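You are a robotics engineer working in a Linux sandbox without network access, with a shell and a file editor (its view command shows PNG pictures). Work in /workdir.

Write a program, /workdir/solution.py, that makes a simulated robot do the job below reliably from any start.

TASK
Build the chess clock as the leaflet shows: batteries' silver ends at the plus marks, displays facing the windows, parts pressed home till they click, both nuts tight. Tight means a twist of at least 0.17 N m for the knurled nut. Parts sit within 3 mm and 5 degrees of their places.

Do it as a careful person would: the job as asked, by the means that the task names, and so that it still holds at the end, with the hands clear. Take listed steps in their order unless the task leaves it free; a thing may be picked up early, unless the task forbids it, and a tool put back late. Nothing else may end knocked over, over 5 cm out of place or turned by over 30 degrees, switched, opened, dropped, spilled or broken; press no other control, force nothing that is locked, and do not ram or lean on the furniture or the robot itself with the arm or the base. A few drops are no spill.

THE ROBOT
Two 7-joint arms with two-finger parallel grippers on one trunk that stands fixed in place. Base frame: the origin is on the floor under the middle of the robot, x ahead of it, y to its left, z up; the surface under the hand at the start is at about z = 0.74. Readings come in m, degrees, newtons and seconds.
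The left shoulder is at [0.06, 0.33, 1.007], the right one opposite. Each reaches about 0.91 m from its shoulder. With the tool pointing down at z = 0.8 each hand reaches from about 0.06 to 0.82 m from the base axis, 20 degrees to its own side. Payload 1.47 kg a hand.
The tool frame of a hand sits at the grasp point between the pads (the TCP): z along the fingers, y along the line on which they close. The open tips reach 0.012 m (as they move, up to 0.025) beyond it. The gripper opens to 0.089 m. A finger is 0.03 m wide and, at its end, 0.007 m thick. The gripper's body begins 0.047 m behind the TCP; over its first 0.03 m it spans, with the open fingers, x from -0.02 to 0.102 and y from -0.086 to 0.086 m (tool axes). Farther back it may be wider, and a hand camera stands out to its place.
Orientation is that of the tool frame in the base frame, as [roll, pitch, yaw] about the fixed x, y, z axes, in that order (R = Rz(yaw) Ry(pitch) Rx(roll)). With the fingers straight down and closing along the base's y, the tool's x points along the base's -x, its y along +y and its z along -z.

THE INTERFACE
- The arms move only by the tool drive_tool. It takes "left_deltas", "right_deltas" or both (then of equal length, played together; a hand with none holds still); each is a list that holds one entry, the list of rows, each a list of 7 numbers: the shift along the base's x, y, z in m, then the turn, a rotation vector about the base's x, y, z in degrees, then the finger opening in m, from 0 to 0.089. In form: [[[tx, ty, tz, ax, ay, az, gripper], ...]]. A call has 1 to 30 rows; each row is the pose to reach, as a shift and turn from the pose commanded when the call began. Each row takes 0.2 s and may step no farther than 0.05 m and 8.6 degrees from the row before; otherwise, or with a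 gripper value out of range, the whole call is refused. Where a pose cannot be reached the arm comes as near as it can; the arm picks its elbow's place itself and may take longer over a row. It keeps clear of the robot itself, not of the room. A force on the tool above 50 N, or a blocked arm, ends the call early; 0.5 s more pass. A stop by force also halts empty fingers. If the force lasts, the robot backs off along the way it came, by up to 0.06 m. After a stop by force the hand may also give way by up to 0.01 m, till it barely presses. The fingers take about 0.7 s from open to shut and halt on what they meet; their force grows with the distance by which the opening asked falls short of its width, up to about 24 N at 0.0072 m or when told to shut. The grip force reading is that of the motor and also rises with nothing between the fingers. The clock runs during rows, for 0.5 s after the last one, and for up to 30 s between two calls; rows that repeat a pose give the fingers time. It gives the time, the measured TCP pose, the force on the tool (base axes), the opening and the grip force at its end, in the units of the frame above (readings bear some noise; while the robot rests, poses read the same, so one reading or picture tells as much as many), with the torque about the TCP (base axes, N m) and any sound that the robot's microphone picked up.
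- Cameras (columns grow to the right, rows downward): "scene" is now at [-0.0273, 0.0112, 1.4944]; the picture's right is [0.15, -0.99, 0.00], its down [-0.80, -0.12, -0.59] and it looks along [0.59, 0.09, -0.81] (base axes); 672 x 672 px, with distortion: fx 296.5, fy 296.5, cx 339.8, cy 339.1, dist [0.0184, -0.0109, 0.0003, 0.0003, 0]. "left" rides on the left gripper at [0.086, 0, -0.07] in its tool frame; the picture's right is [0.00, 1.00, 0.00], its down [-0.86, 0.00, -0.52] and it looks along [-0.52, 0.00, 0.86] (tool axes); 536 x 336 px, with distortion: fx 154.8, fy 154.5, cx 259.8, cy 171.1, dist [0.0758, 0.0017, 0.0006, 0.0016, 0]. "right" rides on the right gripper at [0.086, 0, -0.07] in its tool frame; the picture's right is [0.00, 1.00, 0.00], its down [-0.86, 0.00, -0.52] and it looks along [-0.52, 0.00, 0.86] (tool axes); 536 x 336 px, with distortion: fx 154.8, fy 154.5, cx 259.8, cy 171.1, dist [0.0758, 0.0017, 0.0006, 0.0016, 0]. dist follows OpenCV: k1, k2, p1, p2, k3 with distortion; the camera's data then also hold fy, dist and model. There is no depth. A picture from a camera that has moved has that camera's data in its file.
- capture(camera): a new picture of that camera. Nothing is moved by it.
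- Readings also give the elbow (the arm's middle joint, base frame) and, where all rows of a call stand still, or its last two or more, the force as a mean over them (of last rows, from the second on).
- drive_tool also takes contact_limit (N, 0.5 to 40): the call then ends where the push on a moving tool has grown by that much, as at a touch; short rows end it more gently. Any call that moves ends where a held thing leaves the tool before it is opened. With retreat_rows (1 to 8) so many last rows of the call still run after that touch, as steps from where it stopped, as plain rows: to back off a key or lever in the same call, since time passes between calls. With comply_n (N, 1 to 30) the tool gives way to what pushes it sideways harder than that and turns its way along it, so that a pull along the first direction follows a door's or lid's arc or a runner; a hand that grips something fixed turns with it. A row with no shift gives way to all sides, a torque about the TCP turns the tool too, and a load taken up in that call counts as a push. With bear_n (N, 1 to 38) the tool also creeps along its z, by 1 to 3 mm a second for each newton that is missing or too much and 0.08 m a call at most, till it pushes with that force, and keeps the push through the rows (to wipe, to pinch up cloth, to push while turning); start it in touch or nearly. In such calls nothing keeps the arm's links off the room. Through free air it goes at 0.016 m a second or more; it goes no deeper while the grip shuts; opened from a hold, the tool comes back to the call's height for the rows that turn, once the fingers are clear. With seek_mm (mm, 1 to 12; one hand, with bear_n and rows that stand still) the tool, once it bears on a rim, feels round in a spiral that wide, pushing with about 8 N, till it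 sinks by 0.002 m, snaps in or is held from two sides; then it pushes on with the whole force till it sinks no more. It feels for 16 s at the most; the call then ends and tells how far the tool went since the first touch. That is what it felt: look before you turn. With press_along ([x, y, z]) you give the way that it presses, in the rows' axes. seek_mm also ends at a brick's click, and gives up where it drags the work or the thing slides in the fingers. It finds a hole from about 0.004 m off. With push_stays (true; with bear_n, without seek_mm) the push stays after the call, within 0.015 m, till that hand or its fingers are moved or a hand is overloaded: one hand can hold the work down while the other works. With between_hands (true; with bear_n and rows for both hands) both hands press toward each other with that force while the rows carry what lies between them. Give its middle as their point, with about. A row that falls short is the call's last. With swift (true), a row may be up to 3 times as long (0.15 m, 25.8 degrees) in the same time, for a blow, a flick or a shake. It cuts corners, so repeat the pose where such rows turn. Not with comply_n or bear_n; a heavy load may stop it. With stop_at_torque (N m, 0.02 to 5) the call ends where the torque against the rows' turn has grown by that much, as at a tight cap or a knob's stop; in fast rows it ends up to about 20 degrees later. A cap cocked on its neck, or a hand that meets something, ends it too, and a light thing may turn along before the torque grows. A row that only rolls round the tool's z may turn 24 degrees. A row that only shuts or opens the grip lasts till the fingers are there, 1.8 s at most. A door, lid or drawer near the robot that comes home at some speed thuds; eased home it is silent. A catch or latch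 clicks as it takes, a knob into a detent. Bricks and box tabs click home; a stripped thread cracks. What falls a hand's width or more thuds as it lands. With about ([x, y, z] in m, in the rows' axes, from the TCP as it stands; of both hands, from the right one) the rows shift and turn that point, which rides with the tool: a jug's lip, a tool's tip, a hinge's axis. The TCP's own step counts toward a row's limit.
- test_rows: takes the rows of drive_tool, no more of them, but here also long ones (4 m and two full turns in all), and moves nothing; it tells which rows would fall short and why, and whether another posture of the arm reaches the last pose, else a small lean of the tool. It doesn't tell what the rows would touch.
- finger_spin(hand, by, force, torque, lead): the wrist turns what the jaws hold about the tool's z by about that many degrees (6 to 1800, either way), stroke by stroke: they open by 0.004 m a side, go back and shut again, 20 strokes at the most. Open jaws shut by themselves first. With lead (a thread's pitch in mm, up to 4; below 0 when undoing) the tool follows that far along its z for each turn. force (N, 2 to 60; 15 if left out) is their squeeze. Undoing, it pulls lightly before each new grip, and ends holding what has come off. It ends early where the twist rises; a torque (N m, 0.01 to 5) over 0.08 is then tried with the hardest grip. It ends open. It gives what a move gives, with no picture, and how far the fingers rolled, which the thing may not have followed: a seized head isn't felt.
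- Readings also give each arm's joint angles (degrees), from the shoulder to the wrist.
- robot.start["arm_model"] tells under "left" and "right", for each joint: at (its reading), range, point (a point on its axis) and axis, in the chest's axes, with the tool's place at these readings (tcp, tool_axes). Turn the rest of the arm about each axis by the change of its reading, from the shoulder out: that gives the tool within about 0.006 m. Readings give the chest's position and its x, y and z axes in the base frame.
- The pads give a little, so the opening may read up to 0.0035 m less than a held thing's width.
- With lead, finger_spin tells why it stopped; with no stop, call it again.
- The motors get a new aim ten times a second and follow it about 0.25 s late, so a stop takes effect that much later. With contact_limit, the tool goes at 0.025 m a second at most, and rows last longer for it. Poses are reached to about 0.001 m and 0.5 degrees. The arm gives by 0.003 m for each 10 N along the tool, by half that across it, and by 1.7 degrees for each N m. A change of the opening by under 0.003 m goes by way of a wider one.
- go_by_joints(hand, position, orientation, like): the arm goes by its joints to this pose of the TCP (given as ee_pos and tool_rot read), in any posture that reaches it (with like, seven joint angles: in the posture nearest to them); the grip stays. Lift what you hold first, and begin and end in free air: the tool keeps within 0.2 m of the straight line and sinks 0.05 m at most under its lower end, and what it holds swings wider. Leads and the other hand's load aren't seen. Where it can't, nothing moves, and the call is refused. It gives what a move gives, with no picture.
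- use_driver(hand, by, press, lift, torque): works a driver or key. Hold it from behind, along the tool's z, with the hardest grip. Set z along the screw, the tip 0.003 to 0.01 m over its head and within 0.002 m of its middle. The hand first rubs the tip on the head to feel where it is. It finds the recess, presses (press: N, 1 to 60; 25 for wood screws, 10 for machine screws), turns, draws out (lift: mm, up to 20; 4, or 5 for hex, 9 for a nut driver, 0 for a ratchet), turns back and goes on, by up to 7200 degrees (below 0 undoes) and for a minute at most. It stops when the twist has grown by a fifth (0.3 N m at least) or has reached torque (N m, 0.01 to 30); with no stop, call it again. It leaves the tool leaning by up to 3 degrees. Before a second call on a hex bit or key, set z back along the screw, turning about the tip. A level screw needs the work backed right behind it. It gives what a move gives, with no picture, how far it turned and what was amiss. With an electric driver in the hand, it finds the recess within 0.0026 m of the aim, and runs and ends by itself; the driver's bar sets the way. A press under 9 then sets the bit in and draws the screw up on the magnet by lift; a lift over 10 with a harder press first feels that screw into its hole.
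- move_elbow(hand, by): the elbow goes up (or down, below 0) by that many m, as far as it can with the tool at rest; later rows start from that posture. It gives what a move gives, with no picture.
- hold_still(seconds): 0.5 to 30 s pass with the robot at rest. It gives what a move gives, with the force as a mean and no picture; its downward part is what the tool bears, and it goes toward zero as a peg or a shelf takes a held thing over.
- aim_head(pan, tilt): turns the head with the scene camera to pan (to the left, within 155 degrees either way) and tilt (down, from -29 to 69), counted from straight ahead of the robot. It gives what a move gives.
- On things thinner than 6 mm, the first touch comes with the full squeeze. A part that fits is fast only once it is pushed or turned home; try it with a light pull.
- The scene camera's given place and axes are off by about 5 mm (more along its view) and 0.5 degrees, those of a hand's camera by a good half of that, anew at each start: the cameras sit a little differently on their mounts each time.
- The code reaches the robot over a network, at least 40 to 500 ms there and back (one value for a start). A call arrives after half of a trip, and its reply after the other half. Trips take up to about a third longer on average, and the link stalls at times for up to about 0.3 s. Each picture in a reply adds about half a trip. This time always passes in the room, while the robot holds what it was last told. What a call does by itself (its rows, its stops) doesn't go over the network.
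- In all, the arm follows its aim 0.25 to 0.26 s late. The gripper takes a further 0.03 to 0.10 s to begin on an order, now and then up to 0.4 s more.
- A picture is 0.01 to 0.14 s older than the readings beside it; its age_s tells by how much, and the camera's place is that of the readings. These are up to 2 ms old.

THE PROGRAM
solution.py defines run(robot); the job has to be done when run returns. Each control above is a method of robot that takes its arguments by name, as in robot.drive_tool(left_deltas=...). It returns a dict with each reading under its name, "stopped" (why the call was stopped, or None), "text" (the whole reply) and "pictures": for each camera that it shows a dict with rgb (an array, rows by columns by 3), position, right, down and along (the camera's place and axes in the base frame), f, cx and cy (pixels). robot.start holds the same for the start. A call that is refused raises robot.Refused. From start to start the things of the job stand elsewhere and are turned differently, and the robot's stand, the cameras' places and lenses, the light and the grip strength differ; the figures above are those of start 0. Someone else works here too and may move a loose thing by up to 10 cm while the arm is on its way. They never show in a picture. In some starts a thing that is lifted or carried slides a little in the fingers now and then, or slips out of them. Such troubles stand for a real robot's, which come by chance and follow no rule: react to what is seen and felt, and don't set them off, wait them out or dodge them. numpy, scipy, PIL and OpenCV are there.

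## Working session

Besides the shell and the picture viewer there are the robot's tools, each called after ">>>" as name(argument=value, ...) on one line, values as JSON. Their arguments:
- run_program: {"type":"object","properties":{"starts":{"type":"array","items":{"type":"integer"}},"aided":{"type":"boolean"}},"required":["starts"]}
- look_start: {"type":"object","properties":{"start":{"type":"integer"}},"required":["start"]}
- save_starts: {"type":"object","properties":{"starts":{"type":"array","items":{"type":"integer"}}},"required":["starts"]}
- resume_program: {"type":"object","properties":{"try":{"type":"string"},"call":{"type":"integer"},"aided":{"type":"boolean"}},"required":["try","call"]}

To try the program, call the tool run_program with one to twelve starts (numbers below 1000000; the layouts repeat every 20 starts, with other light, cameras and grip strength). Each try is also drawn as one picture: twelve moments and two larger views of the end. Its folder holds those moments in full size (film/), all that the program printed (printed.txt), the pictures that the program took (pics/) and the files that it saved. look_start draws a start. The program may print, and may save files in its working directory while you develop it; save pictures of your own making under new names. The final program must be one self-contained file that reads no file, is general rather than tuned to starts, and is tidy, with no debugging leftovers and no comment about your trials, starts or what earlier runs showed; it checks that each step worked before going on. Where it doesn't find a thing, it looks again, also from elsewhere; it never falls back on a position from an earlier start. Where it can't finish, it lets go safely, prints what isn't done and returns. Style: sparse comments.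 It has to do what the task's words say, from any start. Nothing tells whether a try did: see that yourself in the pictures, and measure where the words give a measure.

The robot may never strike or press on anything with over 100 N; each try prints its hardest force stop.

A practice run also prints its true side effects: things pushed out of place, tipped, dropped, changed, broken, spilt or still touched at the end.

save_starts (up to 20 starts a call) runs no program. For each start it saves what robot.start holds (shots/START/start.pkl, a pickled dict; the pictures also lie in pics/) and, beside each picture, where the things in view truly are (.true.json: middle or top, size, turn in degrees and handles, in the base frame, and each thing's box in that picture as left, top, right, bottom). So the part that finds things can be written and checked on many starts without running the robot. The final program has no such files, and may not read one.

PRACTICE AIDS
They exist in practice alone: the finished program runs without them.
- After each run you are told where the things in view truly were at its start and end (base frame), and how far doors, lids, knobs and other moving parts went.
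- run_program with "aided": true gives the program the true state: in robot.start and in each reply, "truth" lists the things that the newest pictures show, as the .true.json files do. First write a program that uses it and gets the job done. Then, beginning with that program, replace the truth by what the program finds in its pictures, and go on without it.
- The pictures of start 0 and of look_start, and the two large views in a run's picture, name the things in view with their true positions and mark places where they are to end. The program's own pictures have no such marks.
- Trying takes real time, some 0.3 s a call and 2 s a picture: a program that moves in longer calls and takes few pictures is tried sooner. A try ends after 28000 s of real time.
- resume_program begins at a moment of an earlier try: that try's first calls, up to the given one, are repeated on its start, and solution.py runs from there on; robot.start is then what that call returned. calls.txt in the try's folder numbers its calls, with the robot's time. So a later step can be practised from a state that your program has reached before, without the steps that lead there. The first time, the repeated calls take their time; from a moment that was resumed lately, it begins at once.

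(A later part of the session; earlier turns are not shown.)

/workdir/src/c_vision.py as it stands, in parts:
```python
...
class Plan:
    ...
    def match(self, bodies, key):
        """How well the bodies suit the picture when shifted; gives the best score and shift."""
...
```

>>> run_program(starts=[2,7,8,9,12,13,19,1,4,5,16,11], aided=true)

```text
start 2: the program ran to its end; ended at 1309 s after 494 calls; force stops 0; side effects: none; picture: runs/016_start2/film.png
truly, at the start (base frame, m): window panel middle [0.721, 0.281, 0.769], turned -76.0 degrees; long panel middle [0.77, 0.293, 0.769], turned -76.0 degrees; short panel middle [0.66, 0.32, 0.769], turned -76.0 degrees; short panel middle [0.685, 0.219, 0.769], turned -76.0 degrees; top panel middle [0.802, -0.186, 0.749], turned -4.0 degrees; timer module middle [0.707, -0.086, 0.747], turned 14.0 degrees; buzzer middle [0.73, 0.047, 0.748], turned 133.0 degrees; battery middle [0.498, 0.302, 0.747], turned 160.0 degrees; display module middle [0.469, 0.197, 0.762], turned -83.0 degrees; battery middle [0.513, 0.024, 0.747], turned 118.0 degrees; display module middle [0.479, 0.111, 0.762], turned -83.0 degrees; knurled nut middle [0.457, -0.287, 0.746], turned -121.0 degrees; knurled nut middle [0.476, -0.358, 0.746], turned -117.0 degrees; large button middle [0.519, -0.109, 0.748], turned 136.0 degrees; large button middle [0.43, -0.111, 0.748], turned -63.0 degrees; small button middle [0.533, -0.43, 0.748], turned 29.0 degrees
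truly, at the end (base frame, m): window panel middle [0.593, 0.048, 0.775], turned -90.0 degrees; short panel middle [0.633, -0.039, 0.775], turned 0.0 degrees; top panel middle [0.633, 0.047, 0.809], turned -90.0 degrees; display module middle [0.603, 0.003, 0.771], turned -90.0 degrees; display module middle [0.602, 0.091, 0.771], turned -90.0 degrees; knurled nut middle [0.673, -0.04, 0.811], turned -74.0 degrees; knurled nut middle [0.672, 0.134, 0.811], turned -91.0 degrees; large button middle [0.632, 0.099, 0.815], turned 121.0 degrees; large button middle [0.633, -0.005, 0.815], turned -33.0 degrees; small button middle [0.602, 0.047, 0.815], turned 44.0 degrees; small button middle [0.662, 0.047, 0.815], turned -74.0 degrees; battery holder middle [0.485, 0.4, 0.743], turned -90.0 degrees
[492] DONE red button board 632.45 47.56 740.14 0.00 0.00 0.13 true-est [-0.5 -0.5  0.4]
The clock is built.

start 7: the program ran to its end; ended at 1831 s after 671 calls; force stops 0; side effects: none; picture: runs/016_start7/film.png
truly, at the start (base frame, m): window panel middle [0.567, 0.214, 0.769], turned -92.0 degrees; long panel middle [0.617, 0.212, 0.769], turned -92.0 degrees; short panel middle [0.519, 0.267, 0.769], turned -92.0 degrees; short panel middle [0.515, 0.163, 0.769], turned -92.0 degrees; top panel middle [0.66, -0.273, 0.749], turned 64.0 degrees; timer module middle [0.472, -0.309, 0.747], turned 38.0 degrees; buzzer middle [0.709, -0.048, 0.748], turned 133.0 degrees; battery middle [0.677, 0.139, 0.747], turned 173.0 degrees; display module middle [0.432, 0.132, 0.762], turned -95.0 degrees; battery middle [0.741, 0.048, 0.747], turned -22.0 degrees; display module middle [0.425, 0.046, 0.762], turned -95.0 degrees; knurled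 nut middle [0.502, -0.413, 0.746], turned 119.0 degrees; knurled nut middle [0.413, -0.418, 0.746], turned 98.0 degrees; large button middle [0.663, 0.072, 0.748], turned 100.0 degrees; large button middle [0.724, -0.126, 0.748], turned -51.0 degrees; small button middle [0.47, -0.122, 0.748], turned 18.0 degrees
truly, at the end (base frame, m): window panel middle [0.511, -0.034, 0.775], turned -92.0 degrees; short panel middle [0.546, -0.122, 0.775], turned -3.0 degrees; top panel middle [0.551, -0.036, 0.809], turned -93.0 degrees; display module middle [0.518, -0.079, 0.771], turned -93.0 degrees; display module middle [0.522, 0.009, 0.771], turned -93.0 degrees; knurled nut middle [0.586, -0.125, 0.811], turned 172.0 degrees; knurled nut middle [0.594, 0.049, 0.811], turned 128.0 degrees; large button middle [0.552, 0.016, 0.815], turned 68.0 degrees; large button middle [0.548, -0.088, 0.815], turned -54.0 degrees; small button middle [0.52, -0.035, 0.815], turned -179.0 degrees; small button middle [0.58, -0.038, 0.815], turned 12.0 degrees; battery holder middle [0.435, 0.3, 0.743], turned -90.0 degrees
[669] DONE red button board 550.07 -35.64 739.92 0.00 0.00 -2.59 true-est [-0.1 -0.7  0.6]
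The clock is built.

start 8: the program ran to its end; ended at 1546 s after 526 calls; force stops 0; side effects: none; picture: runs/016_start8/film.png
truly, at the start (base frame, m): window panel middle [0.585, 0.204, 0.769], turned -74.0 degrees; long panel middle [0.633, 0.218, 0.769], turned -74.0 degrees; short panel middle [0.523, 0.241, 0.769], turned -74.0 degrees; short panel middle [0.551, 0.141, 0.769], turned -74.0 degrees; top panel middle [0.582, -0.334, 0.749], turned -92.0 degrees; timer module middle [0.69, -0.303, 0.747], turned -48.0 degrees; buzzer middle [0.387, -0.407, 0.748], turned 78.0 degrees; battery middle [0.45, 0.385, 0.747], turned 109.0 degrees; display module middle [0.342, 0.139, 0.762], turned -81.0 degrees; battery middle [0.453, 0.077, 0.747], turned -123.0 degrees; display module middle [0.356, 0.054, 0.762], turned -81.0 degrees; knurled nut middle [0.477, -0.334, 0.746], turned -44.0 degrees; knurled nut middle [0.469, -0.425, 0.746], turned -121.0 degrees; large button middle [0.401, -0.308, 0.748], turned 91.0 degrees; large button middle [0.593, -0.521, 0.748], turned -8.0 degrees; small button middle [0.685, -0.168, 0.748], turned 123.0 degrees
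truly, at the end (base frame, m): window panel middle [0.494, -0.05, 0.775], turned -91.0 degrees; short panel middle [0.532, -0.137, 0.775], turned -1.0 degrees; short panel middle [0.535, 0.034, 0.775], turned -1.0 degrees; top panel middle [0.533, -0.051, 0.809], turned -91.0 degrees; display module middle [0.503, -0.095, 0.771], turned -91.0 degrees; display module middle [0.504, -0.007, 0.771], turned -91.0 degrees; knurled nut middle [0.572, -0.139, 0.811], turned -42.0 degrees; knurled nut middle [0.574, 0.035, 0.811], turned -117.0 degrees; large button middle [0.534, 0.001, 0.815], turned 150.0 degrees; large button middle [0.532, -0.103, 0.815], turned 67.0 degrees; small button middle [0.503, -0.051, 0.815], turned -12.0 degrees; small button middle [0.563, -0.052, 0.815], turned -127.0 degrees; battery holder middle [0.391, 0.33, 0.743], turned -88.0 degrees
[525] DONE red button board 532.70 -51.67 740.05 0.00 0.00 -0.71 true-est [0.3 0.3 0.5]
The clock is built.

start 9: the program ran to its end; ended at 706 s after 328 calls; force stops 0; side effects: clk front is still touched; picture: runs/016_start9/film.png
truly, at the start (base frame, m): window panel middle [0.65, 0.265, 0.769], turned -102.0 degrees; long panel middle [0.699, 0.254, 0.769], turned -102.0 degrees; short panel middle [0.613, 0.327, 0.769], turned -102.0 degrees; short panel middle [0.59, 0.225, 0.769], turned -102.0 degrees; top panel middle [0.792, -0.205, 0.749], turned 67.0 degrees; timer module middle [0.609, -0.126, 0.747], turned 16.0 degrees; buzzer middle [0.541, -0.012, 0.748], turned -20.0 degrees; battery middle [0.451, 0.059, 0.747], turned 137.0 degrees; display module middle [0.531, 0.282, 0.762], turned -90.0 degrees; battery middle [0.539, 0.471, 0.747], turned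 -19.0 degrees; display module middle [0.531, 0.196, 0.762], turned -90.0 degrees; knurled nut middle [0.442, -0.216, 0.746], turned 74.0 degrees; knurled nut middle [0.582, -0.303, 0.746], turned -7.0 degrees; large button middle [0.775, 0.102, 0.748], turned 62.0 degrees; large button middle [0.827, -0.032, 0.748], turned -13.0 degrees; small button middle [0.607, -0.185, 0.748], turned 41.0 degrees
truly, at the end (base frame, m): window panel middle [0.467, -0.175, 0.939], turned 93.0 degrees; long panel middle [0.672, 0.051, 0.775], turned 90.0 degrees; short panel middle [0.613, 0.327, 0.769], turned -103.0 degrees; top panel middle [0.792, -0.205, 0.749], turned 67.0 degrees; timer module middle [0.633, 0.037, 0.759], turned 90.0 degrees; buzzer middle [0.633, 0.075, 0.761], turned -88.0 degrees; battery middle [0.66, 0.008, 0.759], turned -90.0 degrees; display module middle [0.603, 0.006, 0.771], turned -90.0 degrees; battery middle [0.661, 0.092, 0.759], turned -90.0 degrees; display module middle [0.603, 0.094, 0.772], turned -90.0 degrees; knurled nut middle [0.442, -0.216, 0.746], turned 74.0 degrees; knurled nut middle [0.582, -0.303, 0.746], turned -7.0 degrees; large button middle [0.775, 0.102, 0.748], turned 62.0 degrees; large button middle [0.827, -0.032, 0.748], turned -13.0 degrees; small button middle [0.607, -0.185, 0.748], turned 41.0 degrees; small button middle [0.541, -0.162, 0.748], turned -12.0 degrees
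[327] SETDOWN window panel [ 0.5389 -0.4374  0.74  ] 0.0
   [328] drive_ l {} F[0.0, 0.4, 0.1] w0.0038 left hand out of reach, approached as far as the arm can: row 2 (row 2: the arm is stretched; short by 0.018 m and 6.0 degrees)

start 12: the program ran to its end; ended at 1138 s after 375 calls; force stops 0; side effects: none; picture: runs/016_start12/film.png
truly, at the start (base frame, m): window panel middle [0.751, 0.28, 0.769], turned -85.0 degrees; long panel middle [0.8, 0.284, 0.769], turned -85.0 degrees; short panel middle [0.696, 0.328, 0.769], turned -85.0 degrees; short panel middle [0.705, 0.224, 0.769], turned -85.0 degrees; top panel middle [0.696, -0.398, 0.749], turned -88.0 degrees; timer module middle [0.754, -0.048, 0.747], turned -83.0 degrees; buzzer middle [0.508, -0.3, 0.748], turned 31.0 degrees; battery middle [0.469, 0.262, 0.747], turned -177.0 degrees; display module middle [0.529, 0.194, 0.762], turned -82.0 degrees; battery middle [0.591, 0.355, 0.747], turned 145.0 degrees; display module middle [0.541, 0.109, 0.762], turned -82.0 degrees; knurled nut middle [0.49, -0.357, 0.746], turned 30.0 degrees; knurled nut middle [0.54, -0.357, 0.746], turned -82.0 degrees; large button middle [0.558, -0.522, 0.748], turned -106.0 degrees; large button middle [0.509, -0.004, 0.748], turned -39.0 degrees; small button middle [0.543, -0.101, 0.748], turned 42.0 degrees
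truly, at the end (base frame, m): window panel middle [0.751, 0.28, 0.769], turned -85.0 degrees; long panel middle [0.8, 0.284, 0.769], turned -85.0 degrees; short panel middle [0.696, 0.328, 0.769], turned -85.0 degrees; short panel middle [0.705, 0.224, 0.769], turned -85.0 degrees; top panel middle [0.696, -0.398, 0.749], turned -88.0 degrees; timer module middle [0.478, -0.206, 0.759], turned 117.0 degrees; buzzer middle [0.461, -0.172, 0.761], turned -154.0 degrees; battery middle [0.469, 0.262, 0.747], turned -177.0 degrees; display module middle [0.529, 0.194, 0.762], turned -82.0 degrees; battery middle [0.478, -0.144, 0.765], turned -62.0 degrees; display module middle [0.541, 0.109, 0.762], turned -82.0 degrees; knurled nut middle [0.49, -0.357, 0.746], turned 30.0 degrees; knurled nut middle [0.54, -0.357, 0.746], turned -82.0 degrees; large button middle [0.558, -0.522, 0.748], turned -106.0 degrees; large button middle [0.509, -0.004, 0.748], turned -39.0 degrees; small button middle [0.543, -0.101, 0.748], turned 42.0 degrees
372]   trace 0.0 [ 0.7962 -0.3572  0.7476] true-est [-318.2  213.2   17.4]
Stopped at the battery: it is nowhere to be seen. Not fitted: battery, battery, display, display, long panel, window panel, short panel, short panel, top panel, nut, nut, white button, black button, yellow button, red button

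start 13: the program ran to its end; ended at 1263 s after 500 calls; force stops 0; side effects: none; picture: runs/016_start13/film.png
truly, at the start (base frame, m): window panel middle [0.732, 0.313, 0.769], turned -101.0 degrees; long panel middle [0.781, 0.304, 0.769], turned -101.0 degrees; short panel middle [0.692, 0.374, 0.769], turned -101.0 degrees; short panel middle [0.673, 0.272, 0.769], turned -101.0 degrees; top panel middle [0.777, -0.11, 0.749], turned -96.0 degrees; timer module middle [0.536, -0.36, 0.747], turned 107.0 degrees; buzzer middle [0.477, 0.037, 0.748], turned -126.0 degrees; battery middle [0.574, 0.401, 0.747], turned 45.0 degrees; display module middle [0.497, 0.197, 0.762], turned -101.0 degrees; battery middle [0.452, 0.309, 0.747], turned -100.0 degrees; display module middle [0.48, 0.113, 0.762], turned -101.0 degrees; knurled nut middle [0.478, -0.13, 0.746], turned -101.0 degrees; knurled nut middle [0.605, -0.267, 0.746], turned 27.0 degrees; large button middle [0.466, -0.289, 0.748], turned 172.0 degrees; large button middle [0.528, 0.032, 0.748], turned -30.0 degrees; small button middle [0.48, -0.083, 0.748], turned -46.0 degrees
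truly, at the end (base frame, m): window panel middle [0.595, 0.05, 0.775], turned 90.0 degrees; short panel middle [0.635, -0.036, 0.775], turned -180.0 degrees; top panel middle [0.635, 0.05, 0.809], turned -90.0 degrees; display module middle [0.605, 0.005, 0.771], turned -90.0 degrees; display module middle [0.604, 0.094, 0.771], turned -90.0 degrees; knurled nut middle [0.674, 0.137, 0.811], turned -122.0 degrees; knurled nut middle [0.675, -0.037, 0.811], turned 61.0 degrees; large button middle [0.634, 0.102, 0.815], turned -159.0 degrees; large button middle [0.635, -0.002, 0.815], turned -38.0 degrees; small button middle [0.605, 0.05, 0.815], turned -76.0 degrees; small button middle [0.665, 0.05, 0.815], turned -39.0 degrees; battery holder middle [0.485, 0.4, 0.743], turned -90.0 degrees
[498] DONE red button board 634.70 49.76 739.82 0.00 0.00 -0.05 true-est [0.3 0.2 0.7]
The clock is built.

start 19: the program ran to its end; ended at 68 s after 23 calls; force stops 0; side effects: none; picture: runs/016_start19/film.png
truly, at the start (base frame, m): window panel middle [0.659, 0.256, 0.769], turned -98.0 degrees; long panel middle [0.709, 0.248, 0.769], turned -98.0 degrees; short panel middle [0.618, 0.314, 0.769], turned -98.0 degrees; short panel middle [0.602, 0.211, 0.769], turned -98.0 degrees; top panel middle [0.671, -0.455, 0.749], turned -160.0 degrees; timer module middle [0.767, -0.3, 0.747], turned -56.0 degrees; buzzer middle [0.501, -0.128, 0.748], turned -55.0 degrees; battery middle [0.571, 0.118, 0.747], turned -150.0 degrees; display module middle [0.493, 0.177, 0.762], turned -101.0 degrees; battery middle [0.772, 0.032, 0.747], turned 179.0 degrees; display module middle [0.476, 0.092, 0.762], turned -101.0 degrees; knurled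 nut middle [0.477, -0.305, 0.746], turned 39.0 degrees; knurled nut middle [0.523, -0.388, 0.746], turned 95.0 degrees; large button middle [0.594, -0.309, 0.748], turned -133.0 degrees; large button middle [0.684, -0.21, 0.748], turned 43.0 degrees; small button middle [0.515, -0.232, 0.748], turned -151.0 degrees
truly, at the end (base frame, m): window panel middle [0.659, 0.256, 0.769], turned -98.0 degrees; long panel middle [0.709, 0.248, 0.769], turned -98.0 degrees; short panel middle [0.618, 0.314, 0.769], turned -98.0 degrees; short panel middle [0.602, 0.211, 0.769], turned -98.0 degrees; top panel middle [0.671, -0.455, 0.749], turned -160.0 degrees; timer module middle [0.767, -0.3, 0.747], turned -56.0 degrees; buzzer middle [0.501, -0.128, 0.748], turned -55.0 degrees; battery middle [0.571, 0.118, 0.747], turned -150.0 degrees; display module middle [0.493, 0.177, 0.762], turned -101.0 degrees; battery middle [0.772, 0.032, 0.747], turned 179.0 degrees; display module middle [0.476, 0.092, 0.762], turned -101.0 degrees; knurled nut middle [0.477, -0.305, 0.746], turned 39.0 degrees; knurled nut middle [0.523, -0.388, 0.746], turned 95.0 degrees; large button middle [0.594, -0.309, 0.748], turned -133.0 degrees; large button middle [0.684, -0.21, 0.748], turned 43.0 degrees; small button middle [0.515, -0.232, 0.748], turned -151.0 degrees
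 long panel, window panel, short panel, short panel, top panel, nut, nut, white button, black button, yellow button, red button
   [23] drive_ l {} F[-0.4, 0.9, -0.7] w0.0 left hand out of reach, approached as far as the arm can: row 2 (row 2: the arm is stretched; short by 0.014 m and 0.0 degrees)

start 1: the program ran to its end; ended at 2209 s after 820 calls; force stops 0; side effects: clk timer on the floor; picture: runs/016_start1/film.png
truly, at the start (base frame, m): window panel middle [0.514, 0.148, 0.769], turned -95.0 degrees; long panel middle [0.563, 0.144, 0.769], turned -95.0 degrees; short panel middle [0.469, 0.205, 0.769], turned -95.0 degrees; short panel middle [0.459, 0.101, 0.769], turned -95.0 degrees; top panel middle [0.55, -0.535, 0.749], turned 76.0 degrees; timer module middle [0.4, -0.155, 0.747], turned -158.0 degrees; buzzer middle [0.362, -0.545, 0.748], turned -42.0 degrees; battery middle [0.318, 0.002, 0.747], turned 11.0 degrees; display module middle [0.363, 0.159, 0.762], turned -97.0 degrees; battery middle [0.398, 0.241, 0.747], turned -35.0 degrees; display module middle [0.352, 0.074, 0.762], turned -97.0 degrees; knurled nut middle [0.447, -0.316, 0.746], turned 159.0 degrees; knurled nut middle [0.403, -0.425, 0.746], turned -64.0 degrees; large button middle [0.41, -0.257, 0.748], turned -70.0 degrees; large button middle [0.328, -0.197, 0.748], turned 125.0 degrees; small button middle [0.593, -0.223, 0.748], turned 136.0 degrees
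truly, at the end (base frame, m): window panel middle [0.514, 0.148, 0.769], turned -95.0 degrees; long panel middle [0.563, 0.144, 0.769], turned -95.0 degrees; short panel middle [0.469, 0.205, 0.769], turned -95.0 degrees; short panel middle [0.459, 0.101, 0.769], turned -95.0 degrees; top panel middle [0.55, -0.535, 0.749], turned 76.0 degrees; buzzer middle [0.466, -0.058, 0.761], turned -85.0 degrees; battery middle [0.497, -0.122, 0.759], turned -86.0 degrees; display module middle [0.399, 0.128, 0.743], turned -108.0 degrees; battery middle [0.492, -0.038, 0.759], turned -87.0 degrees; display module middle [0.394, 0.059, 0.743], turned -96.0 degrees; knurled nut middle [0.447, -0.316, 0.746], turned 159.0 degrees; knurled nut middle [0.403, -0.425, 0.746], turned -64.0 degrees; large button middle [0.41, -0.257, 0.748], turned -70.0 degrees; large button middle [0.328, -0.197, 0.748], turned 125.0 degrees; small button middle [0.593, -0.223, 0.748], turned 136.0 degrees; small button middle [0.639, -0.149, 0.748], turned 64.0 degrees
[818] DEFEAT display it is nowhere to be seen
The clock is built.

start 4: the program ran to its end; ended at 2409 s after 882 calls; force stops 0; side effects: none; picture: runs/016_start4/film.png
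truly, at the start (base frame, m): window panel middle [0.603, 0.34, 0.769], turned -128.0 degrees; long panel middle [0.642, 0.309, 0.769], turned -128.0 degrees; short panel middle [0.595, 0.412, 0.769], turned -128.0 degrees; short panel middle [0.531, 0.33, 0.769], turned -128.0 degrees; top panel middle [0.549, -0.284, 0.749], turned -176.0 degrees; timer module middle [0.453, 0.194, 0.747], turned -83.0 degrees; buzzer middle [0.485, -0.033, 0.748], turned 95.0 degrees; battery middle [0.38, 0.569, 0.747], turned 25.0 degrees; display module middle [0.391, 0.309, 0.762], turned -89.0 degrees; battery middle [0.328, 0.275, 0.747], turned -51.0 degrees; display module middle [0.392, 0.223, 0.762], turned -89.0 degrees; knurled nut middle [0.376, -0.043, 0.746], turned -54.0 degrees; knurled nut middle [0.477, -0.074, 0.746], turned 57.0 degrees; large button middle [0.617, -0.08, 0.748], turned 128.0 degrees; large button middle [0.572, -0.134, 0.748], turned -77.0 degrees; small button middle [0.45, 0.123, 0.748], turned 20.0 degrees
truly, at the end (base frame, m): window panel middle [0.603, 0.34, 0.769], turned -128.0 degrees; long panel middle [0.642, 0.309, 0.769], turned -128.0 degrees; short panel middle [0.595, 0.412, 0.769], turned -128.0 degrees; short panel middle [0.531, 0.33, 0.769], turned -128.0 degrees; top panel middle [0.549, -0.284, 0.749], turned -176.0 degrees; timer module middle [0.536, 0.078, 0.759], turned 89.0 degrees; buzzer middle [0.347, -0.208, 0.748], turned 32.0 degrees; battery middle [0.565, 0.133, 0.76], turned -91.0 degrees; display module middle [0.506, 0.049, 0.772], turned -92.0 degrees; battery middle [0.563, 0.049, 0.759], turned -91.0 degrees; display module middle [0.508, 0.136, 0.771], turned -90.0 degrees; knurled nut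 middle [0.376, -0.043, 0.746], turned -54.0 degrees; knurled nut middle [0.477, -0.074, 0.746], turned 57.0 degrees; large button middle [0.617, -0.08, 0.748], turned 128.0 degrees; large button middle [0.572, -0.134, 0.748], turned -77.0 degrees; small button middle [0.45, 0.121, 0.748], turned 20.0 degrees
The clock is built.
   [879] go_by_ l {'hand': 'left', 'position': [0.5055, 0.0478, 0.9798], 'orientation': [179.5, -0.4, -91.5], 'like': [32.31381186308007, 10, 0, 100, 0, 75, -59.18828255966861]} F[-0.6, 0.1, 0.4] w0.0108

start 5: the program ran to its end; ended at 2692 s after 1077 calls; force stops 0; side effects: clk cell holder was pushed out of place; picture: runs/016_start5/film.png
truly, at the start (base frame, m): window panel middle [0.659, 0.201, 0.769], turned -81.0 degrees; long panel middle [0.709, 0.208, 0.769], turned -81.0 degrees; short panel middle [0.602, 0.245, 0.769], turned -81.0 degrees; short panel middle [0.618, 0.142, 0.769], turned -81.0 degrees; top panel middle [0.687, -0.358, 0.749], turned 11.0 degrees; timer module middle [0.483, -0.109, 0.747], turned 10.0 degrees; buzzer middle [0.54, -0.158, 0.748], turned -34.0 degrees; battery middle [0.548, 0.216, 0.747], turned 85.0 degrees; display module middle [0.462, 0.127, 0.762], turned -102.0 degrees; battery middle [0.713, 0.032, 0.747], turned 46.0 degrees; display module middle [0.444, 0.043, 0.762], turned -102.0 degrees; knurled nut middle [0.533, -0.412, 0.746], turned 3.0 degrees; knurled nut middle [0.593, -0.493, 0.746], turned 5.0 degrees; large button middle [0.638, -0.253, 0.748], turned -179.0 degrees; large button middle [0.446, -0.434, 0.748], turned 155.0 degrees; small button middle [0.483, -0.288, 0.748], turned 11.0 degrees
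truly, at the end (base frame, m): window panel middle [0.561, -0.104, 0.742], turned -90.0 degrees; long panel middle [0.674, -0.1, 0.775], turned -91.0 degrees; short panel middle [0.543, 0.039, 0.772], turned 28.0 degrees; short panel middle [0.613, 0.117, 0.781], turned -82.0 degrees; top panel middle [0.636, -0.1, 0.81], turned -91.0 degrees; timer module middle [0.483, -0.109, 0.747], turned 10.0 degrees; buzzer middle [0.482, -0.272, 0.747], turned 107.0 degrees; battery middle [0.548, 0.216, 0.747], turned 85.0 degrees; display module middle [0.462, 0.127, 0.762], turned -102.0 degrees; battery middle [0.713, 0.032, 0.747], turned 46.0 degrees; display module middle [0.444, 0.043, 0.762], turned -102.0 degrees; knurled nut middle [0.533, -0.412, 0.746], turned 3.0 degrees; knurled nut middle [0.593, -0.493, 0.746], turned 5.0 degrees; large button middle [0.638, -0.253, 0.748], turned -179.0 degrees; large button middle [0.446, -0.434, 0.748], turned 155.0 degrees; small button middle [0.483, -0.288, 0.748], turned 11.0 degrees
[1076] DONE top panel board 636.33 -100.02 740.16 0.00 0.00 -0.37 true-est [-0.3  0.   0.3]
The clock is built.

start 16: the program ran to its end; ended at 2570 s after 894 calls; force stops 6, the hardest at 50 N; side effects: none; picture: runs/016_start16/film.png
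truly, at the start (base frame, m): window panel middle [0.613, 0.314, 0.769], turned -108.0 degrees; long panel middle [0.661, 0.299, 0.769], turned -108.0 degrees; short panel middle [0.581, 0.379, 0.769], turned -108.0 degrees; short panel middle [0.55, 0.28, 0.769], turned -108.0 degrees; top panel middle [0.638, -0.184, 0.749], turned -112.0 degrees; timer module middle [0.707, 0.11, 0.747], turned -151.0 degrees; buzzer middle [0.53, -0.455, 0.748], turned 172.0 degrees; battery middle [0.383, 0.231, 0.747], turned -87.0 degrees; display module middle [0.453, 0.222, 0.762], turned -72.0 degrees; battery middle [0.441, 0.462, 0.747], turned -12.0 degrees; display module middle [0.479, 0.14, 0.762], turned -72.0 degrees; knurled nut middle [0.373, -0.251, 0.746], turned 1.0 degrees; knurled nut middle [0.439, -0.148, 0.746], turned -12.0 degrees; large button middle [0.448, -0.29, 0.748], turned -134.0 degrees; large button middle [0.518, -0.113, 0.748], turned -124.0 degrees; small button middle [0.511, -0.061, 0.748], turned -28.0 degrees
truly, at the end (base frame, m): window panel middle [0.613, 0.314, 0.769], turned -108.0 degrees; long panel middle [0.661, 0.299, 0.769], turned -108.0 degrees; short panel middle [0.581, 0.379, 0.769], turned -108.0 degrees; short panel middle [0.55, 0.28, 0.769], turned -108.0 degrees; top panel middle [0.57, 0.073, 0.809], turned -84.0 degrees; timer module middle [0.707, 0.11, 0.747], turned -151.0 degrees; buzzer middle [0.53, -0.455, 0.748], turned 172.0 degrees; battery middle [0.383, 0.231, 0.747], turned -87.0 degrees; display module middle [0.453, 0.222, 0.762], turned -72.0 degrees; battery middle [0.441, 0.462, 0.747], turned -12.0 degrees; display module middle [0.479, 0.14, 0.762], turned -72.0 degrees; knurled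 nut middle [0.564, -0.026, 0.751], turned 174.0 degrees; knurled nut middle [0.619, -0.009, 0.811], turned 120.0 degrees; large button middle [0.565, 0.125, 0.815], turned -50.0 degrees; large button middle [0.576, 0.022, 0.815], turned 18.0 degrees; small button middle [0.541, 0.07, 0.815], turned 29.0 degrees
   [893] drive_ r {} F[0.5, 0.8, 0.7] w0.0202 stops so far: 6, the hardest at 50 N
   [894] drive_ r {} F[-0.8, 0.2, 1.1] w0.0202 stops so far: 6, the hardest at 50 N

start 11: the program ran to its end; ended at 1693 s after 569 calls; force stops 0; side effects: none; picture: runs/016_start11/film.png
truly, at the start (base frame, m): window panel middle [0.51, 0.269, 0.769], turned -99.0 degrees; long panel middle [0.56, 0.261, 0.769], turned -99.0 degrees; short panel middle [0.469, 0.328, 0.769], turned -99.0 degrees; short panel middle [0.453, 0.226, 0.769], turned -99.0 degrees; top panel middle [0.69, -0.319, 0.749], turned 93.0 degrees; timer module middle [0.285, -0.021, 0.747], turned 82.0 degrees; buzzer middle [0.562, -0.112, 0.748], turned 18.0 degrees; battery middle [0.529, 0.115, 0.747], turned -165.0 degrees; display module middle [0.321, 0.144, 0.762], turned -85.0 degrees; battery middle [0.445, 0.086, 0.747], turned -161.0 degrees; display module middle [0.329, 0.059, 0.762], turned -85.0 degrees; knurled nut middle [0.359, -0.235, 0.746], turned -129.0 degrees; knurled nut middle [0.336, -0.532, 0.746], turned 94.0 degrees; large button middle [0.396, -0.085, 0.748], turned -145.0 degrees; large button middle [0.568, -0.178, 0.748], turned 168.0 degrees; small button middle [0.469, -0.227, 0.748], turned 84.0 degrees
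truly, at the end (base frame, m): window panel middle [0.51, 0.269, 0.769], turned -99.0 degrees; long panel middle [0.56, 0.261, 0.769], turned -99.0 degrees; short panel middle [0.469, 0.328, 0.769], turned -99.0 degrees; short panel middle [0.453, 0.226, 0.769], turned -99.0 degrees; top panel middle [0.513, 0.002, 0.809], turned -98.0 degrees; timer module middle [0.285, -0.021, 0.747], turned 82.0 degrees; buzzer middle [0.562, -0.112, 0.748], turned 18.0 degrees; battery middle [0.529, 0.115, 0.747], turned -165.0 degrees; display module middle [0.321, 0.144, 0.762], turned -85.0 degrees; battery middle [0.441, 0.094, 0.747], turned -163.0 degrees; display module middle [0.329, 0.059, 0.762], turned -85.0 degrees; knurled nut middle [0.564, 0.083, 0.811], turned -85.0 degrees; knurled nut middle [0.54, -0.089, 0.811], turned 169.0 degrees; large button middle [0.519, 0.054, 0.815], turned 23.0 degrees; large button middle [0.505, -0.049, 0.815], turned -145.0 degrees; small button middle [0.482, 0.007, 0.815], turned 33.0 degrees
[568] DONE red button board 512.77 2.64 739.71 0.00 0.00 -7.78 true-est [-1.1  0.2  0.8]
The clock is built.
```

```bash
cd /workdir; df -h . | tail -1; mkdir -p keep/016; cp -r runs/016_* keep/016/; for s in 2 7 8 13 9 12 19; do echo "== $s"; grep -h "TROUBLE\|LOST\|FOUND\|HANDOVER\|SETDOWN\|Stopped\|RELAY\|Error" keep/016/016_start$s/log.txt | cut -c1-150; done
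```

```text
/dev/vda        252G  4.4G   77G   6% /
== 2
[283] PLAN top panel 3.97 ('right', 0.03, array([  0.8 ,  -0.19,   0.77, 165.42,  -1.01, -15.97]), '-10.58 -0.00 32.47 -178.25 0.00 -25.05') RELAY
[291] SETDOWN top panel [ 0.5948 -0.2699  0.7401] 0.0
[318] PLAN nut 0.99 ('right', 0.041, array([  0.48,  -0.36,   0.77, 183.79,   0.  ,   0.  ]), '0.00 0.00 29.39 -0.00 -180.00 -0.00') RELAY
[326] SETDOWN nut [ 0.4668 -0.1979  0.7401] 0.0
[406] TROUBLE white button it has moved in the fingers
== 7
[99] PLAN battery 7.28 ('left', 0.03, array([  0.73,   0.05,   0.77, 179.47, -14.06, -33.14]), '-11.11 -0.00 30.26 -171.19 0.00 -55.62') RELAY
[111] SETDOWN battery [ 0.4332 -0.2016  0.7399] 0.0
[154] TROUBLE battery it did not click home
[174] TROUBLE battery it did not click home
[191] TROUBLE battery it did not click home
[193] SETDOWN battery [ 0.4332 -0.2016  0.7399] 0.0
[209] FOUND battery [ 0.4331 -0.1966  0.7469] 0 true-est [-0.1 -0.4  0.1]
[226] TROUBLE battery it did not click home
[243] TROUBLE battery it did not click home
[261] TROUBLE battery it did not click home
[263] SETDOWN battery [ 0.4332 -0.2016  0.7399] 0.0
[276] FOUND battery [ 0.427  -0.1945  0.7469] 0 true-est [-0.  -0.5  0.1]
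[291] TROUBLE battery it did not click home
[303] SETDOWN battery [ 0.4332 -0.2016  0.7399] 0.0
[316] FOUND battery [ 0.4334 -0.2009  0.7469] 0 true-est [-0.4 -0.1  0.1]
[335] TROUBLE battery it did not click home
[347] SETDOWN battery [ 0.4332 -0.2016  0.7399] 0.0
[360] FOUND battery [ 0.4329 -0.2002  0.7469] 0 true-est [ 0.1 -0.8  0.1]
== 8
[103] TROUBLE timer it has left the fingers
[103] LOST timer [ 0.6374 -0.2159  0.8517]
[126] FOUND timer [ 0.6808 -0.2873  0.7467] 0 true-est [0.2 0.3 0.3]
[343] TROUBLE nut it has left the fingers
[343] LOST nut [ 0.5493 -0.048   0.8513]
[366] FOUND nut [ 0.5215 -0.1881  0.7466] 0 true-est [ 0.5  0.1 -0.6]
[480] TROUBLE red button it has moved in the fingers
[494] SETDOWN red button [ 0.3639 -0.2104  0.7401] 0.0
[509] FOUND red button [ 0.4138 -0.1965  0.7481] 0 true-est [ 0.2  0.5 -0.1]
== 13
[412] TROUBLE white button it has moved in the fingers
[439] TROUBLE black button it is not where it was
== 9
[83] TROUBLE buzzer it has left the fingers
[83] LOST buzzer [0.5746 0.0598 0.8946]
[92] FOUND buzzer [0.5618 0.0548 0.7482] 0 true-est [ 0.2 -0.8 -0.2]
[280] TROUBLE window panel it did not enter
[292] SETDOWN window panel [ 0.5389 -0.4374  0.74  ] 0.0
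[293] TROUBLE window panel the left hand did not arrive: out of reach
[294] SETDOWN window panel [ 0.5389 -0.4374  0.74  ] 0.0
[295] TROUBLE window panel the left hand did not arrive: out of reach
[296] SETDOWN window panel [ 0.5389 -0.4374  0.74  ] 0.0
[297] TROUBLE window panel the left hand did not arrive: out of reach
[298] SETDOWN window panel [ 0.5389 -0.4374  0.74  ] 0.0
[299] TROUBLE window panel the left hand did not arrive: out of reach
[300] SETDOWN window panel [ 0.5389 -0.4374  0.74  ] 0.0
[301] TROUBLE window panel the left hand did not arrive: out of reach
[302] SETDOWN window panel [ 0.5389 -0.4374  0.74  ] 0.0
[303] TROUBLE window panel the left hand did not arrive: out of reach
[304] SETDOWN window panel [ 0.5389 -0.4374  0.74  ] 0.0
[305] TROUBLE window panel the left hand did not arrive: out of reach
[306] SETDOWN window panel [ 0.5389 -0.4374  0.74  ] 0.0
[307] TROUBLE window panel the left hand did not arrive: out of reach
[308] SETDOWN window panel [ 0.5389 -0.4374  0.74  ] 0.0
[309] TROUBLE window panel the left hand did not arrive: out of reach
[310] SETDOWN window panel [ 0.5389 -0.4374  0.74  ] 0.0
[311] TROUBLE window panel the left hand did not arrive: out of reach
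[312] SETDOWN window panel [ 0.5389 -0.4374  0.74  ] 0.0
[313] TROUBLE window panel the left hand did not arrive: out of reach
[314] SETDOWN window panel [ 0.5389 -0.4374  0.74  ] 0.0
[315] TROUBLE window panel the left hand did not arrive: out of reach
[316] SETDOWN window panel [ 0.5389 -0.4374  0.74  ] 0.0
[317] TROUBLE window panel the left hand did not arrive: out of reach
[318] SETDOWN window panel [ 0.5389 -0.4374  0.74  ] 0.0
[319] TROUBLE window panel the left hand did not arrive: out of reach
[320] SETDOWN window panel [ 0.5389 -0.4374  0.74  ] 0.0
[321] TROUBLE window panel the left hand did not arrive: out of reach
[322] SETDOWN window panel [ 0.5389 -0.4374  0.74  ] 0.0
[323] TROUBLE window panel the left hand did not arrive: out of reach
[324] SETDOWN window panel [ 0.5389 -0.4374  0.74  ] 0.0
[325] TROUBLE window panel the left hand did not arrive: out of reach
[326] SETDOWN window panel [ 0.5389 -0.4374  0.74  ] 0.0
[327] TROUBLE window panel the left hand did not arrive: out of reach
Stopped at the window panel: too many attempts have failed. Not fitted: window panel, short panel, short panel, top panel, nut, nut, white button, bla
[327] SETDOWN window panel [ 0.5389 -0.4374  0.74  ] 0.0
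== 12
[113] TROUBLE timer it did not click home
[133] TROUBLE timer it did not click home
[146] SETDOWN timer [ 0.4666 -0.1363  0.7396] 0.0
[160] FOUND timer [ 0.4665 -0.1352  0.7462] 0 true-est [0.5 0.2 0.8]
[199] TROUBLE battery it did not click home
[218] TROUBLE battery it did not click home
[235] TROUBLE battery it did not click home
[236] TROUBLE battery it has left the fingers
[236] LOST battery [0.6573 0.031  0.8565]
[246] FOUND battery [0.6558 0.033  0.765 ] 4 true-est [ 0.2 -0.   0. ]
[262] TROUBLE battery it did not click home
[279] TROUBLE battery it did not click home
[296] TROUBLE battery it did not click home
[298] SETDOWN battery [ 0.4746 -0.1443  0.7396] 0.0
[303] TROUBLE battery the left hand did not arrive: out of reach
Stopped at the battery: it is nowhere to be seen. Not fitted: battery, battery, display, display, long panel, window panel, short panel, short panel, 
== 19
Stopped at the buzzer: the left hand did not arrive: out of reach. Not fitted: buzzer, timer, battery, battery, display, display, long panel, window p
```

```bash
cd /workdir; cat keep/016/016_start19/log.txt | cut -c1-330 | tail -14
```

```text
   [5] go_by_ r {'hand': 'right', 'position': [0.3977, -0.2365, 1.0693], 'orientation': [-180.0, 0.0, 180.0], 'like': [15.471609495377987, 10, 0, 100, 0, 75, -164.528390504622]} F[-0.2, 0.7, -0.3] w0.0888 
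[8]   option board 0.74 0.88 [ 0.644 -0.056]
[8] found board 0.74 [ 0.643 -0.055] 0 0
[8]   orient board 0.21
[11]   view 0.84 1614 627.12 -53.37 740.07 -0.03 0.38 0.08
[13]   view 0.9 2039 632.67 -57.09 744.71 -0.08 -0.10 -0.00
[15]   view 0.86 1655 640.52 -57.49 741.97 -0.07 -0.46 -0.09
[17]   view 0.88 1647 642.79 -50.48 744.24 0.07 -0.17 0.07
[19]   view 0.83 1513 640.94 -43.22 739.98 0.26 -0.22 0.07
[21]   view 0.83 1506 633.49 -42.10 743.13 0.25 0.37 0.03
[21] calibrated left 0.85 635.48 -50.25 739.43 0.00 0.00 -0.02 0.57 5.23 6.20 -0.25 -0.00 0.09
   [22] drive_ l {} F[0.9, 0.7, -1.0] w0.0 left hand out of reach, approached as far as the arm can: row 6 (row 6: the arm is stretched; short by 0.006 m and 0.0 degrees)
Stopped at the buzzer: the left hand did not arrive: out of reach. Not fitted: buzzer, timer, battery, battery, display, display, long panel, window panel, short panel, short panel, top panel, nut, nut, white button, black button, yellow button, red button
   [23] drive_ l {} F[-0.4, 0.9, -0.7] w0.0 left hand out of reach, approached as far as the arm can: row 2 (row 2: the arm is stretched; short by 0.014 m and 0.0 degrees)
```

```bash
cd /workdir; cat > sl <<'E'
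#!/bin/bash
# sl RUN START from to [width]: log slice
awk -v a=$3 -v b=$4 '{ if (match($0,/\[[0-9]+\]/)) n=substr($0,RSTART+1,RLENGTH-2)+0; if (n>=a && n<=b) print }' keep/$1/$1_start$2/log.txt | grep -v "${X:-track\|go_by_\|option\|orient}" | sed "s/the [a-z]* tool went since the first touch/went/; s/it sank and bears again, or is held from two sides/sank/; s/drive_ //; s/array//; s/  */ /g" | ./f ${5:-200}
E
chmod +x sl; ./sl 016 7 99 195 230
```

```text
[99] verify timer 1.0 142 0.4
[99] DONE timer board 585.28 -49.60 739.92 0.00 0.00 -0.05 true-est [-0.3 -0.4 1.1]
[99] plus [-0.62 -0.68 -0.62 -0.68 -0.47 nan nan -0.57 -0.54 -0.66 -0.62 -0.49]
[99] PLAN battery 7.28 ('left', 0.03, ([ 0.73, 0.05, 0.77, 179.47, -14.06, -33.14]), '-11.11 -0.00 30.26 -171.19 0.00 -55.62') RELAY
[109] between True 0.76 190 -0.08 0.30 0.45
[110] gripped battery 0.0139 [ 0.3107 -0.0465 -0.0583] [0.6, 0.4, -0.8]
[111] SETDOWN battery [ 0.4332 -0.2016 0.7399] 0.0
 [113] l {cl: 2.5} F[0.0, -0.8, 0.0] w0.0139 r21: CONTACT
[115] PLAN battery 7.33 ('right', 0.03, ([ 0.43, -0.2 , 0.77, 280.94, 13.86, 8. ]), '-8.93 0.00 29.09 0.00 164.00 0.00') 
[127] between True 0.63 186 0.10 -0.11 0.91
[128] gripped battery 0.0138 [-0.0627 0.3273 -0.0406] [-0.2, -0.1, -0.3]
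[130] hold battery 0.84 93 [-0.2 -0.4 0.3] [-0. 0.06 0.02] true-est [ 0.9 -0.3 -0.1]
[130] onward True 4.1 False
[132] hold battery 0.93 95 [0.1 0. 0. ] [-0. 0.02 0.04] true-est [ 0.4 -0.4 -0.4]
 [134] r seek F[0.8, 0.1, 0.2] w0.0138 went: [-0.0004, -0.0001, -0.0048] | heard: snap | r3: sank; the commanded pose is now the measured one
[134] seek 0.51 0.50 -0.73 0.27 0.08 -0.07
[137] verify battery 0.99 139 0.5
[137] DONE battery board 583.21 -49.07 739.92 0.00 0.00 1.22 true-est [ 0.2 -0.5 0.1]
[137] plus [ nan -0.97 -1.1 -0.88 -0.86 nan -1.23 -1.08 nan -0.86 -0.66 -0.79]
[137] PLAN battery 21.68 ('left', 0.03, ([ 0.68, 0.14, 0.77, 190.46, 0. , 0. ]), '0.00 0.00 29.36 -0.00 -180.00 -0.00') 
[146] between True 0.51 187 0.13 0.32 -0.43
[147] gripped battery 0.014 [-0.3398 -0.225 0.019 ] [0.5, 0.3, -0.3]
[149] hold battery 0.59 135 [-0.2 -0.1 0.2] [0. 0.06 0. ] true-est [ 1. 0.2 -0. ]
[149] onward True 19.1 False
[151] hold battery 0.55 158 [0.6 0. 0.1] [0. 0.06 0.06] true-est [-1.1 -0.5 -0.1]
 [153] l seek F[0.1, 0.2, 0.9] w0.014 went: [-0.0076, -0.0022, -0.003] | r3: sank; the commanded pose is now the measured one
[153] seek 2.29 -7.14 3.50 -0.50 -0.10 -1.13
 [154] l {cl: 20} F[-0.8, 0.5, 0.9] w0.014 r13: CONTACT
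[154] push 2.29 -7.04 3.50 -0.50 -0.09 -1.33
The battery: it did not click home.
[154] TROUBLE battery it did not click home
[156] hold battery 0.55 146 [ 0.5 -0. 0.1] [-0. 0.04 0.11] true-est [-0.1 0.2 -0.5]
[163] shown 0.78 121 -0.45 -1.08 -0.49 0.00 0.58 -0.01 true-est [-0.9 1.1 -0.7]
[168] onward False 13.1 False
[170] hold battery 0.55 162 [-0.6 1. -0.1] [-0. 0.04 -0.06] true-est [-0.1 0. -0.5]
 [173] l seek F[6.1, -3.6, 7.5] w0.014 went: [-0.003, 0.0068, -0.0016]
[173] seek -6.83 -2.40 2.80 0.60 -0.22 0.47
[174] push -6.75 -2.87 2.81 0.30 -0.22 -0.33
The battery: it did not click home.
[174] TROUBLE battery it did not click home
[176] hold battery 0.56 150 [-0.2 1.1 -0. ] [0. 0.02 0.07] true-est [ 0.2 -0.1 -0. ]
[183] shown 0.61 125 0.16 0.08 -0.07 0.00 -0.17 -0.12 true-est [ 0.3 1.1 -0.7]
[186] onward False 13.6 False
[188] hold battery 0.54 152 [-0.3 0.9 -0.1] [0. 0.03 0.07] true-est [-0.4 -0.6 -0.4]
 [190] l {cl: 6} F[1.8, 2.5, -0.7] w0.014 r14: CONTACT
 [191] l seek F[-0.9, -2.5, 7.8] w0.014 went: [-0.0032, -0.0002, 0.0001]
[191] seek -4.11 -6.81 11.35 -0.60 0.02 -2.56
The battery: it did not click home.
[191] TROUBLE battery it did not click home
[193] hold battery 0.53 149 [-0.3 1. -0. ] [-0. 0.04 0.09] true-est [ 0.5 0.1 -0.2]
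[193] onward False 13.6 False
[193] SETDOWN battery [ 0.4332 -0.2016 0.7399] 0.0
```

```bash
cd /workdir; ./sl 016 12 95 300 230 | grep -v "resolve\|onward\|between\|^The"
```

```text
[96] verify buzzer 1.0 79 0.4
[96] DONE buzzer board 634.23 -0.07 739.62 0.00 0.00 0.21 true-est [0.9 0.1 1.2]
[96] PLAN timer 10.41 ('right', 0.032, ([ 0.75, -0.04, 0.77, 74.47, 9.04, -7.92]), '14.69 0.00 30.89 -0.00 -172.00 -0.00') 
[105] gripped timer 0.0158 [-0.3438 -0.2999 -0.8306] [-0.2, 0.1, 0.2]
[107] hold timer 0.53 177 [-0.9 0.1 -0.1] [-0.01 0.01 0.14] true-est [-0.1 0.5 -1. ]
[110] hold timer 0.55 172 [-1.7 -0.4 -0.3] [-0.01 0.01 -0.01] true-est [0.2 0.4 0.3]
 [112] r seek F[0.7, -1.3, -0.1] w0.0158 went: [-0.0032, -0.003, -0.0049] | r3: sank; the commanded pose is now the measured one
[112] seek 1.52 -2.30 0.86 0.20 1.60 0.01
[113] push 1.41 -2.14 0.80 0.20 1.80 0.21
[113] TROUBLE timer it did not click home
[115] hold timer 0.63 176 [-1.7 -0.1 -0.2] [-0.01 0.02 0.03] true-est [0.4 0.7 0.1]
[123] shown 0.48 276 -1.17 1.65 0.49 0.37 -0.92 0.16 true-est [-0.3 -1.3 0.6]
[129] hold timer 0.55 211 [-1. -1.6 -0.1] [-0. 0.07 0.08] true-est [-0.4 0.4 0.9]
 [132] r seek F[-0.8, -2.2, 7.6] w0.0158 went: [-0.0041, -0.0037, -0.003]
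[132] seek 2.32 -4.10 1.86 -0.52 1.10 0.52
 [133] r {cl: 20} F[-2.1, -1.2, 1.9] w0.0158 r11: CONTACT
[133] push 2.12 -4.05 1.83 -0.71 1.50 -0.30
[133] TROUBLE timer it did not click home
[135] hold timer 0.6 211 [-0.8 -1.5 -0.1] [-0.01 0.06 0.08] true-est [-0.3 -0.3 0.4]
[143] shown 0.49 291 1.44 0.35 0.65 0.26 -1.16 0.05 true-est [ 1.6 -1.4 0.8]
[146] SETDOWN timer [ 0.4666 -0.1363 0.7396] 0.0
 [149] r {cl: 2.5} F[0.2, 0.7, 0.6] w0.0158 r19: CONTACT
[160] FOUND timer [ 0.4665 -0.1352 0.7462] 0 true-est [0.5 0.2 0.8]
[160] PLAN timer 3.5 ('right', 0.032, ([ 0.46, -0.14, 0.77, 184.61, -0. , 0. ]), '6.50 0.00 30.99 -0.00 -180.00 -0.00') 
[167] gripped timer 0.016 [-0.2122 -0.2654 0.2461] [0.7, -0.4, 0.5]
[169] hold timer 0.8 197 [-0.5 0.4 0.1] [ 0. 0.08 -0.02] true-est [ 0.5 -0.6 -0.3]
[171] hold timer 0.71 191 [ 0.3 -0.5 0. ] [-0. 0.06 -0.07] true-est [ 0.7 0.5 -0.2]
 [174] r seek F[0.7, 0.8, -0.4] w0.016 went: [0.0001, -0.0005, -0.0045] | heard: snap | r3: sank; the commanded pose is now the measured one
[174] seek -0.35 0.52 -0.23 0.20 0.83 0.68
[177] verify timer 1.0 142 0.5
[177] DONE timer board 628.04 -16.19 739.62 0.00 0.00 0.28 true-est [-0.1 0.2 0.4]
[177] plus [-0.71 -0.85 -0.77 -0.81 -0.62 nan nan -0.85 -0.96 -0.67 -0.65 -0.77]
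[177] PLAN battery 20.15 ('left', 0.03, ([ 0.59, 0.36, 0.77, 141.49, 0. , 0. ]), '0.00 0.00 29.36 -0.00 -180.00 -0.00') 
[191] gripped battery 0.0141 [-0.0812 -0.7948 0.4195] [-0.3, -0.6, 0.6]
[193] hold battery 0.94 96 [-0.3 0.5 0.2] [0. 0.08 0.01] true-est [ 0.8 -0.2 -0.6]
[196] hold battery 0.52 125 [-0.2 -0.2 -0.1] [0. 0.01 0.12] true-est [ 0.8 -0.2 -0.9]
 [198] l seek F[0.1, 0.0, 0.6] w0.0141 went: [0.0001, -0.0002, -0.0082] | r3: sank; the commanded pose is now the measured one
[198] seek 0.61 0.81 3.71 -0.82 1.77 1.52
 [199] l {cl: 20} F[-0.2, -0.2, 0.9] w0.0141 r13: CONTACT
[199] push 0.61 0.91 3.71 -0.82 1.77 1.52
[199] TROUBLE battery it did not click home
[201] hold battery 0.55 107 [-0.1 -0.6 -0. ] [-0. 0.02 -0.05] true-est [ 0.4 -0.4 -1. ]
[208] shown 0.87 130 -0.70 -0.81 -0.28 0.00 -0.26 -0.11 true-est [-0.3 0.9 -0.8]
[215] hold battery 0.69 90 [-0.6 0.1 -0.1] [-0. 0.02 0.01] true-est [ 0.6 -0.1 -0.9]
 [217] l seek F[-0.3, -0.2, 1.2] w0.0141 went: [0.0, 0.0008, -0.0053] | r3: sank; the commanded pose is now the measured one
[217] seek 0.65 0.50 2.84 -0.42 0.84 2.36
 [218] l {cl: 20} F[-1.2, -0.6, 1.9] w0.0141 r13: CONTACT
[218] push 0.65 0.60 2.84 -0.42 0.84 2.46
[218] TROUBLE battery it did not click home
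[220] hold battery 0.58 113 [-0.1 0. -0. ] [-0. 0.02 -0.03] true-est [ 0.9 -0.1 -0.3]
[227] shown 0.75 126 -0.56 -0.56 -0.35 0.00 -0.03 0.00 true-est [-0.4 0.8 -0.8]
[232] hold battery 0.68 87 [-1. 0.2 -0.2] [ 0. -0.01 -0.07] true-est [ 0.9 0.5 -1.4]
 [234] l seek F[0.6, 0.0, 0.9] w0.0141 went: [0.0024, 0.0067, -0.0055] | r3: sank; the commanded pose is now the measured one
[234] seek -4.41 3.09 2.90 -0.41 0.29 2.89
 [235] l {cl: 20} F[-0.3, 0.7, -0.2] w0.0141 r13: CONTACT
[235] push -4.46 3.19 2.90 -0.41 0.39 2.89
[235] TROUBLE battery it did not click home
 [236] l {} F[0.1, -0.8, 2.0] w0.0 r8: the held thing left the tool; the commanded pose is now the measured one
[236] TROUBLE battery it has left the fingers
[236] LOST battery [0.6573 0.031 0.8565]
[246] FOUND battery [0.6558 0.033 0.765 ] 4 true-est [ 0.2 -0. 0. ]
[246] PLAN battery 12.38 ('left', np.float64(0.026000000000000002), ([ 0.66, -0. , 0.79, 122.64, -0. , -0. ]), '-33.66 0.00 30.75 179.87 -0.00 -6.83') 
[255] gripped battery 0.0137 [-0.1533 -0.3999 -0.3688] [0.0, -0.2, -0.3]
[257] hold battery 0.8 127 [-0.3 -0.1 0. ] [0. 0.09 0.13] true-est [ 0.6 -0.1 -0.3]
[259] hold battery 0.8 121 [-0.2 0.2 0.1] [0. 0.1 0.12] true-est [ 1. -0.7 -0.5]
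 [260] l {cl: 6} F[0.5, 0.2, 0.1] w0.0137 r11: CONTACT
 [261] l seek F[0.7, 0.0, 0.4] w0.0137 went: [0.0017, 0.0006, -0.0296] | r3: sank; the commanded pose is now the measured one
[261] seek -0.13 2.28 8.85 -0.12 0.27 0.00
 [262] l {cl: 20} F[-0.9, 0.7, 1.3] w0.0137 r14: CONTACT
[262] push 0.57 3.13 9.25 -0.02 0.27 -0.01
[262] TROUBLE battery it did not click home
[264] hold battery 0.72 123 [0.2 0.3 0.2] [0. 0.07 0.02] true-est [ 1.1 -0.6 -0. ]
[271] shown 0.92 329 1.07 0.68 -1.31 0.01 -1.41 0.14 true-est [-0.8 0.4 -1.5]
[276] hold battery 0.95 126 [-2.2 0.5 -0.3] [0. 0.12 0.03] true-est [ 1.3 -0.4 -1.4]
 [277] l {cl: 6} F[0.8, 0.9, 0.1] w0.0137 r11: CONTACT
 [278] l seek F[1.2, -0.4, -0.2] w0.0137 went: [-0.0013, -0.0008, -0.0298] | r3: sank; the commanded pose is now the measured one
[278] seek -0.92 -0.94 7.83 -0.63 0.96 1.29
 [279] l {cl: 20} F[0.8, -1.3, -0.3] w0.0137 r14: CONTACT
[279] push -1.02 -0.94 7.33 -0.63 0.96 1.29
[279] TROUBLE battery it did not click home
[281] hold battery 0.81 129 [-0.1 0.2 0.2] [-0. 0.09 -0.01] true-est [ 1.8 0. -0.7]
[288] shown 0.94 330 2.01 0.21 -0.49 0.01 -1.73 -0.20 true-est [-0.1 0.4 -1.3]
[293] hold battery 0.9 111 [-1.5 0.7 -0.2] [-0. 0.11 -0.03] true-est [ 1.1 -0.2 -0.6]
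 [295] l seek F[1.8, -0.2, -2.2] w0.0137 went: [-0.0034, 0.0025, -0.0023] | r3: sank; the commanded pose is now the measured one
[295] seek -2.26 -4.90 6.06 0.70 -0.53 3.63
 [296] l {cl: 20} F[-0.7, 0.3, 0.5] w0.0137 r18: CONTACT
[296] push -2.01 -4.64 3.86 0.69 -0.24 3.53
[296] TROUBLE battery it did not click home
[298] hold battery 0.48 125 [-0.2 0.1 -0.1] [ 0. -0.03 0.01] true-est [ 1.3 -1.6 -1.1]
[298] SETDOWN battery [ 0.4746 -0.1443 0.7396] 0.0
 [300] l {cl: 2.5} F[-0.6, -0.3, -4.1] w0.0137 r10: CONTACT
```

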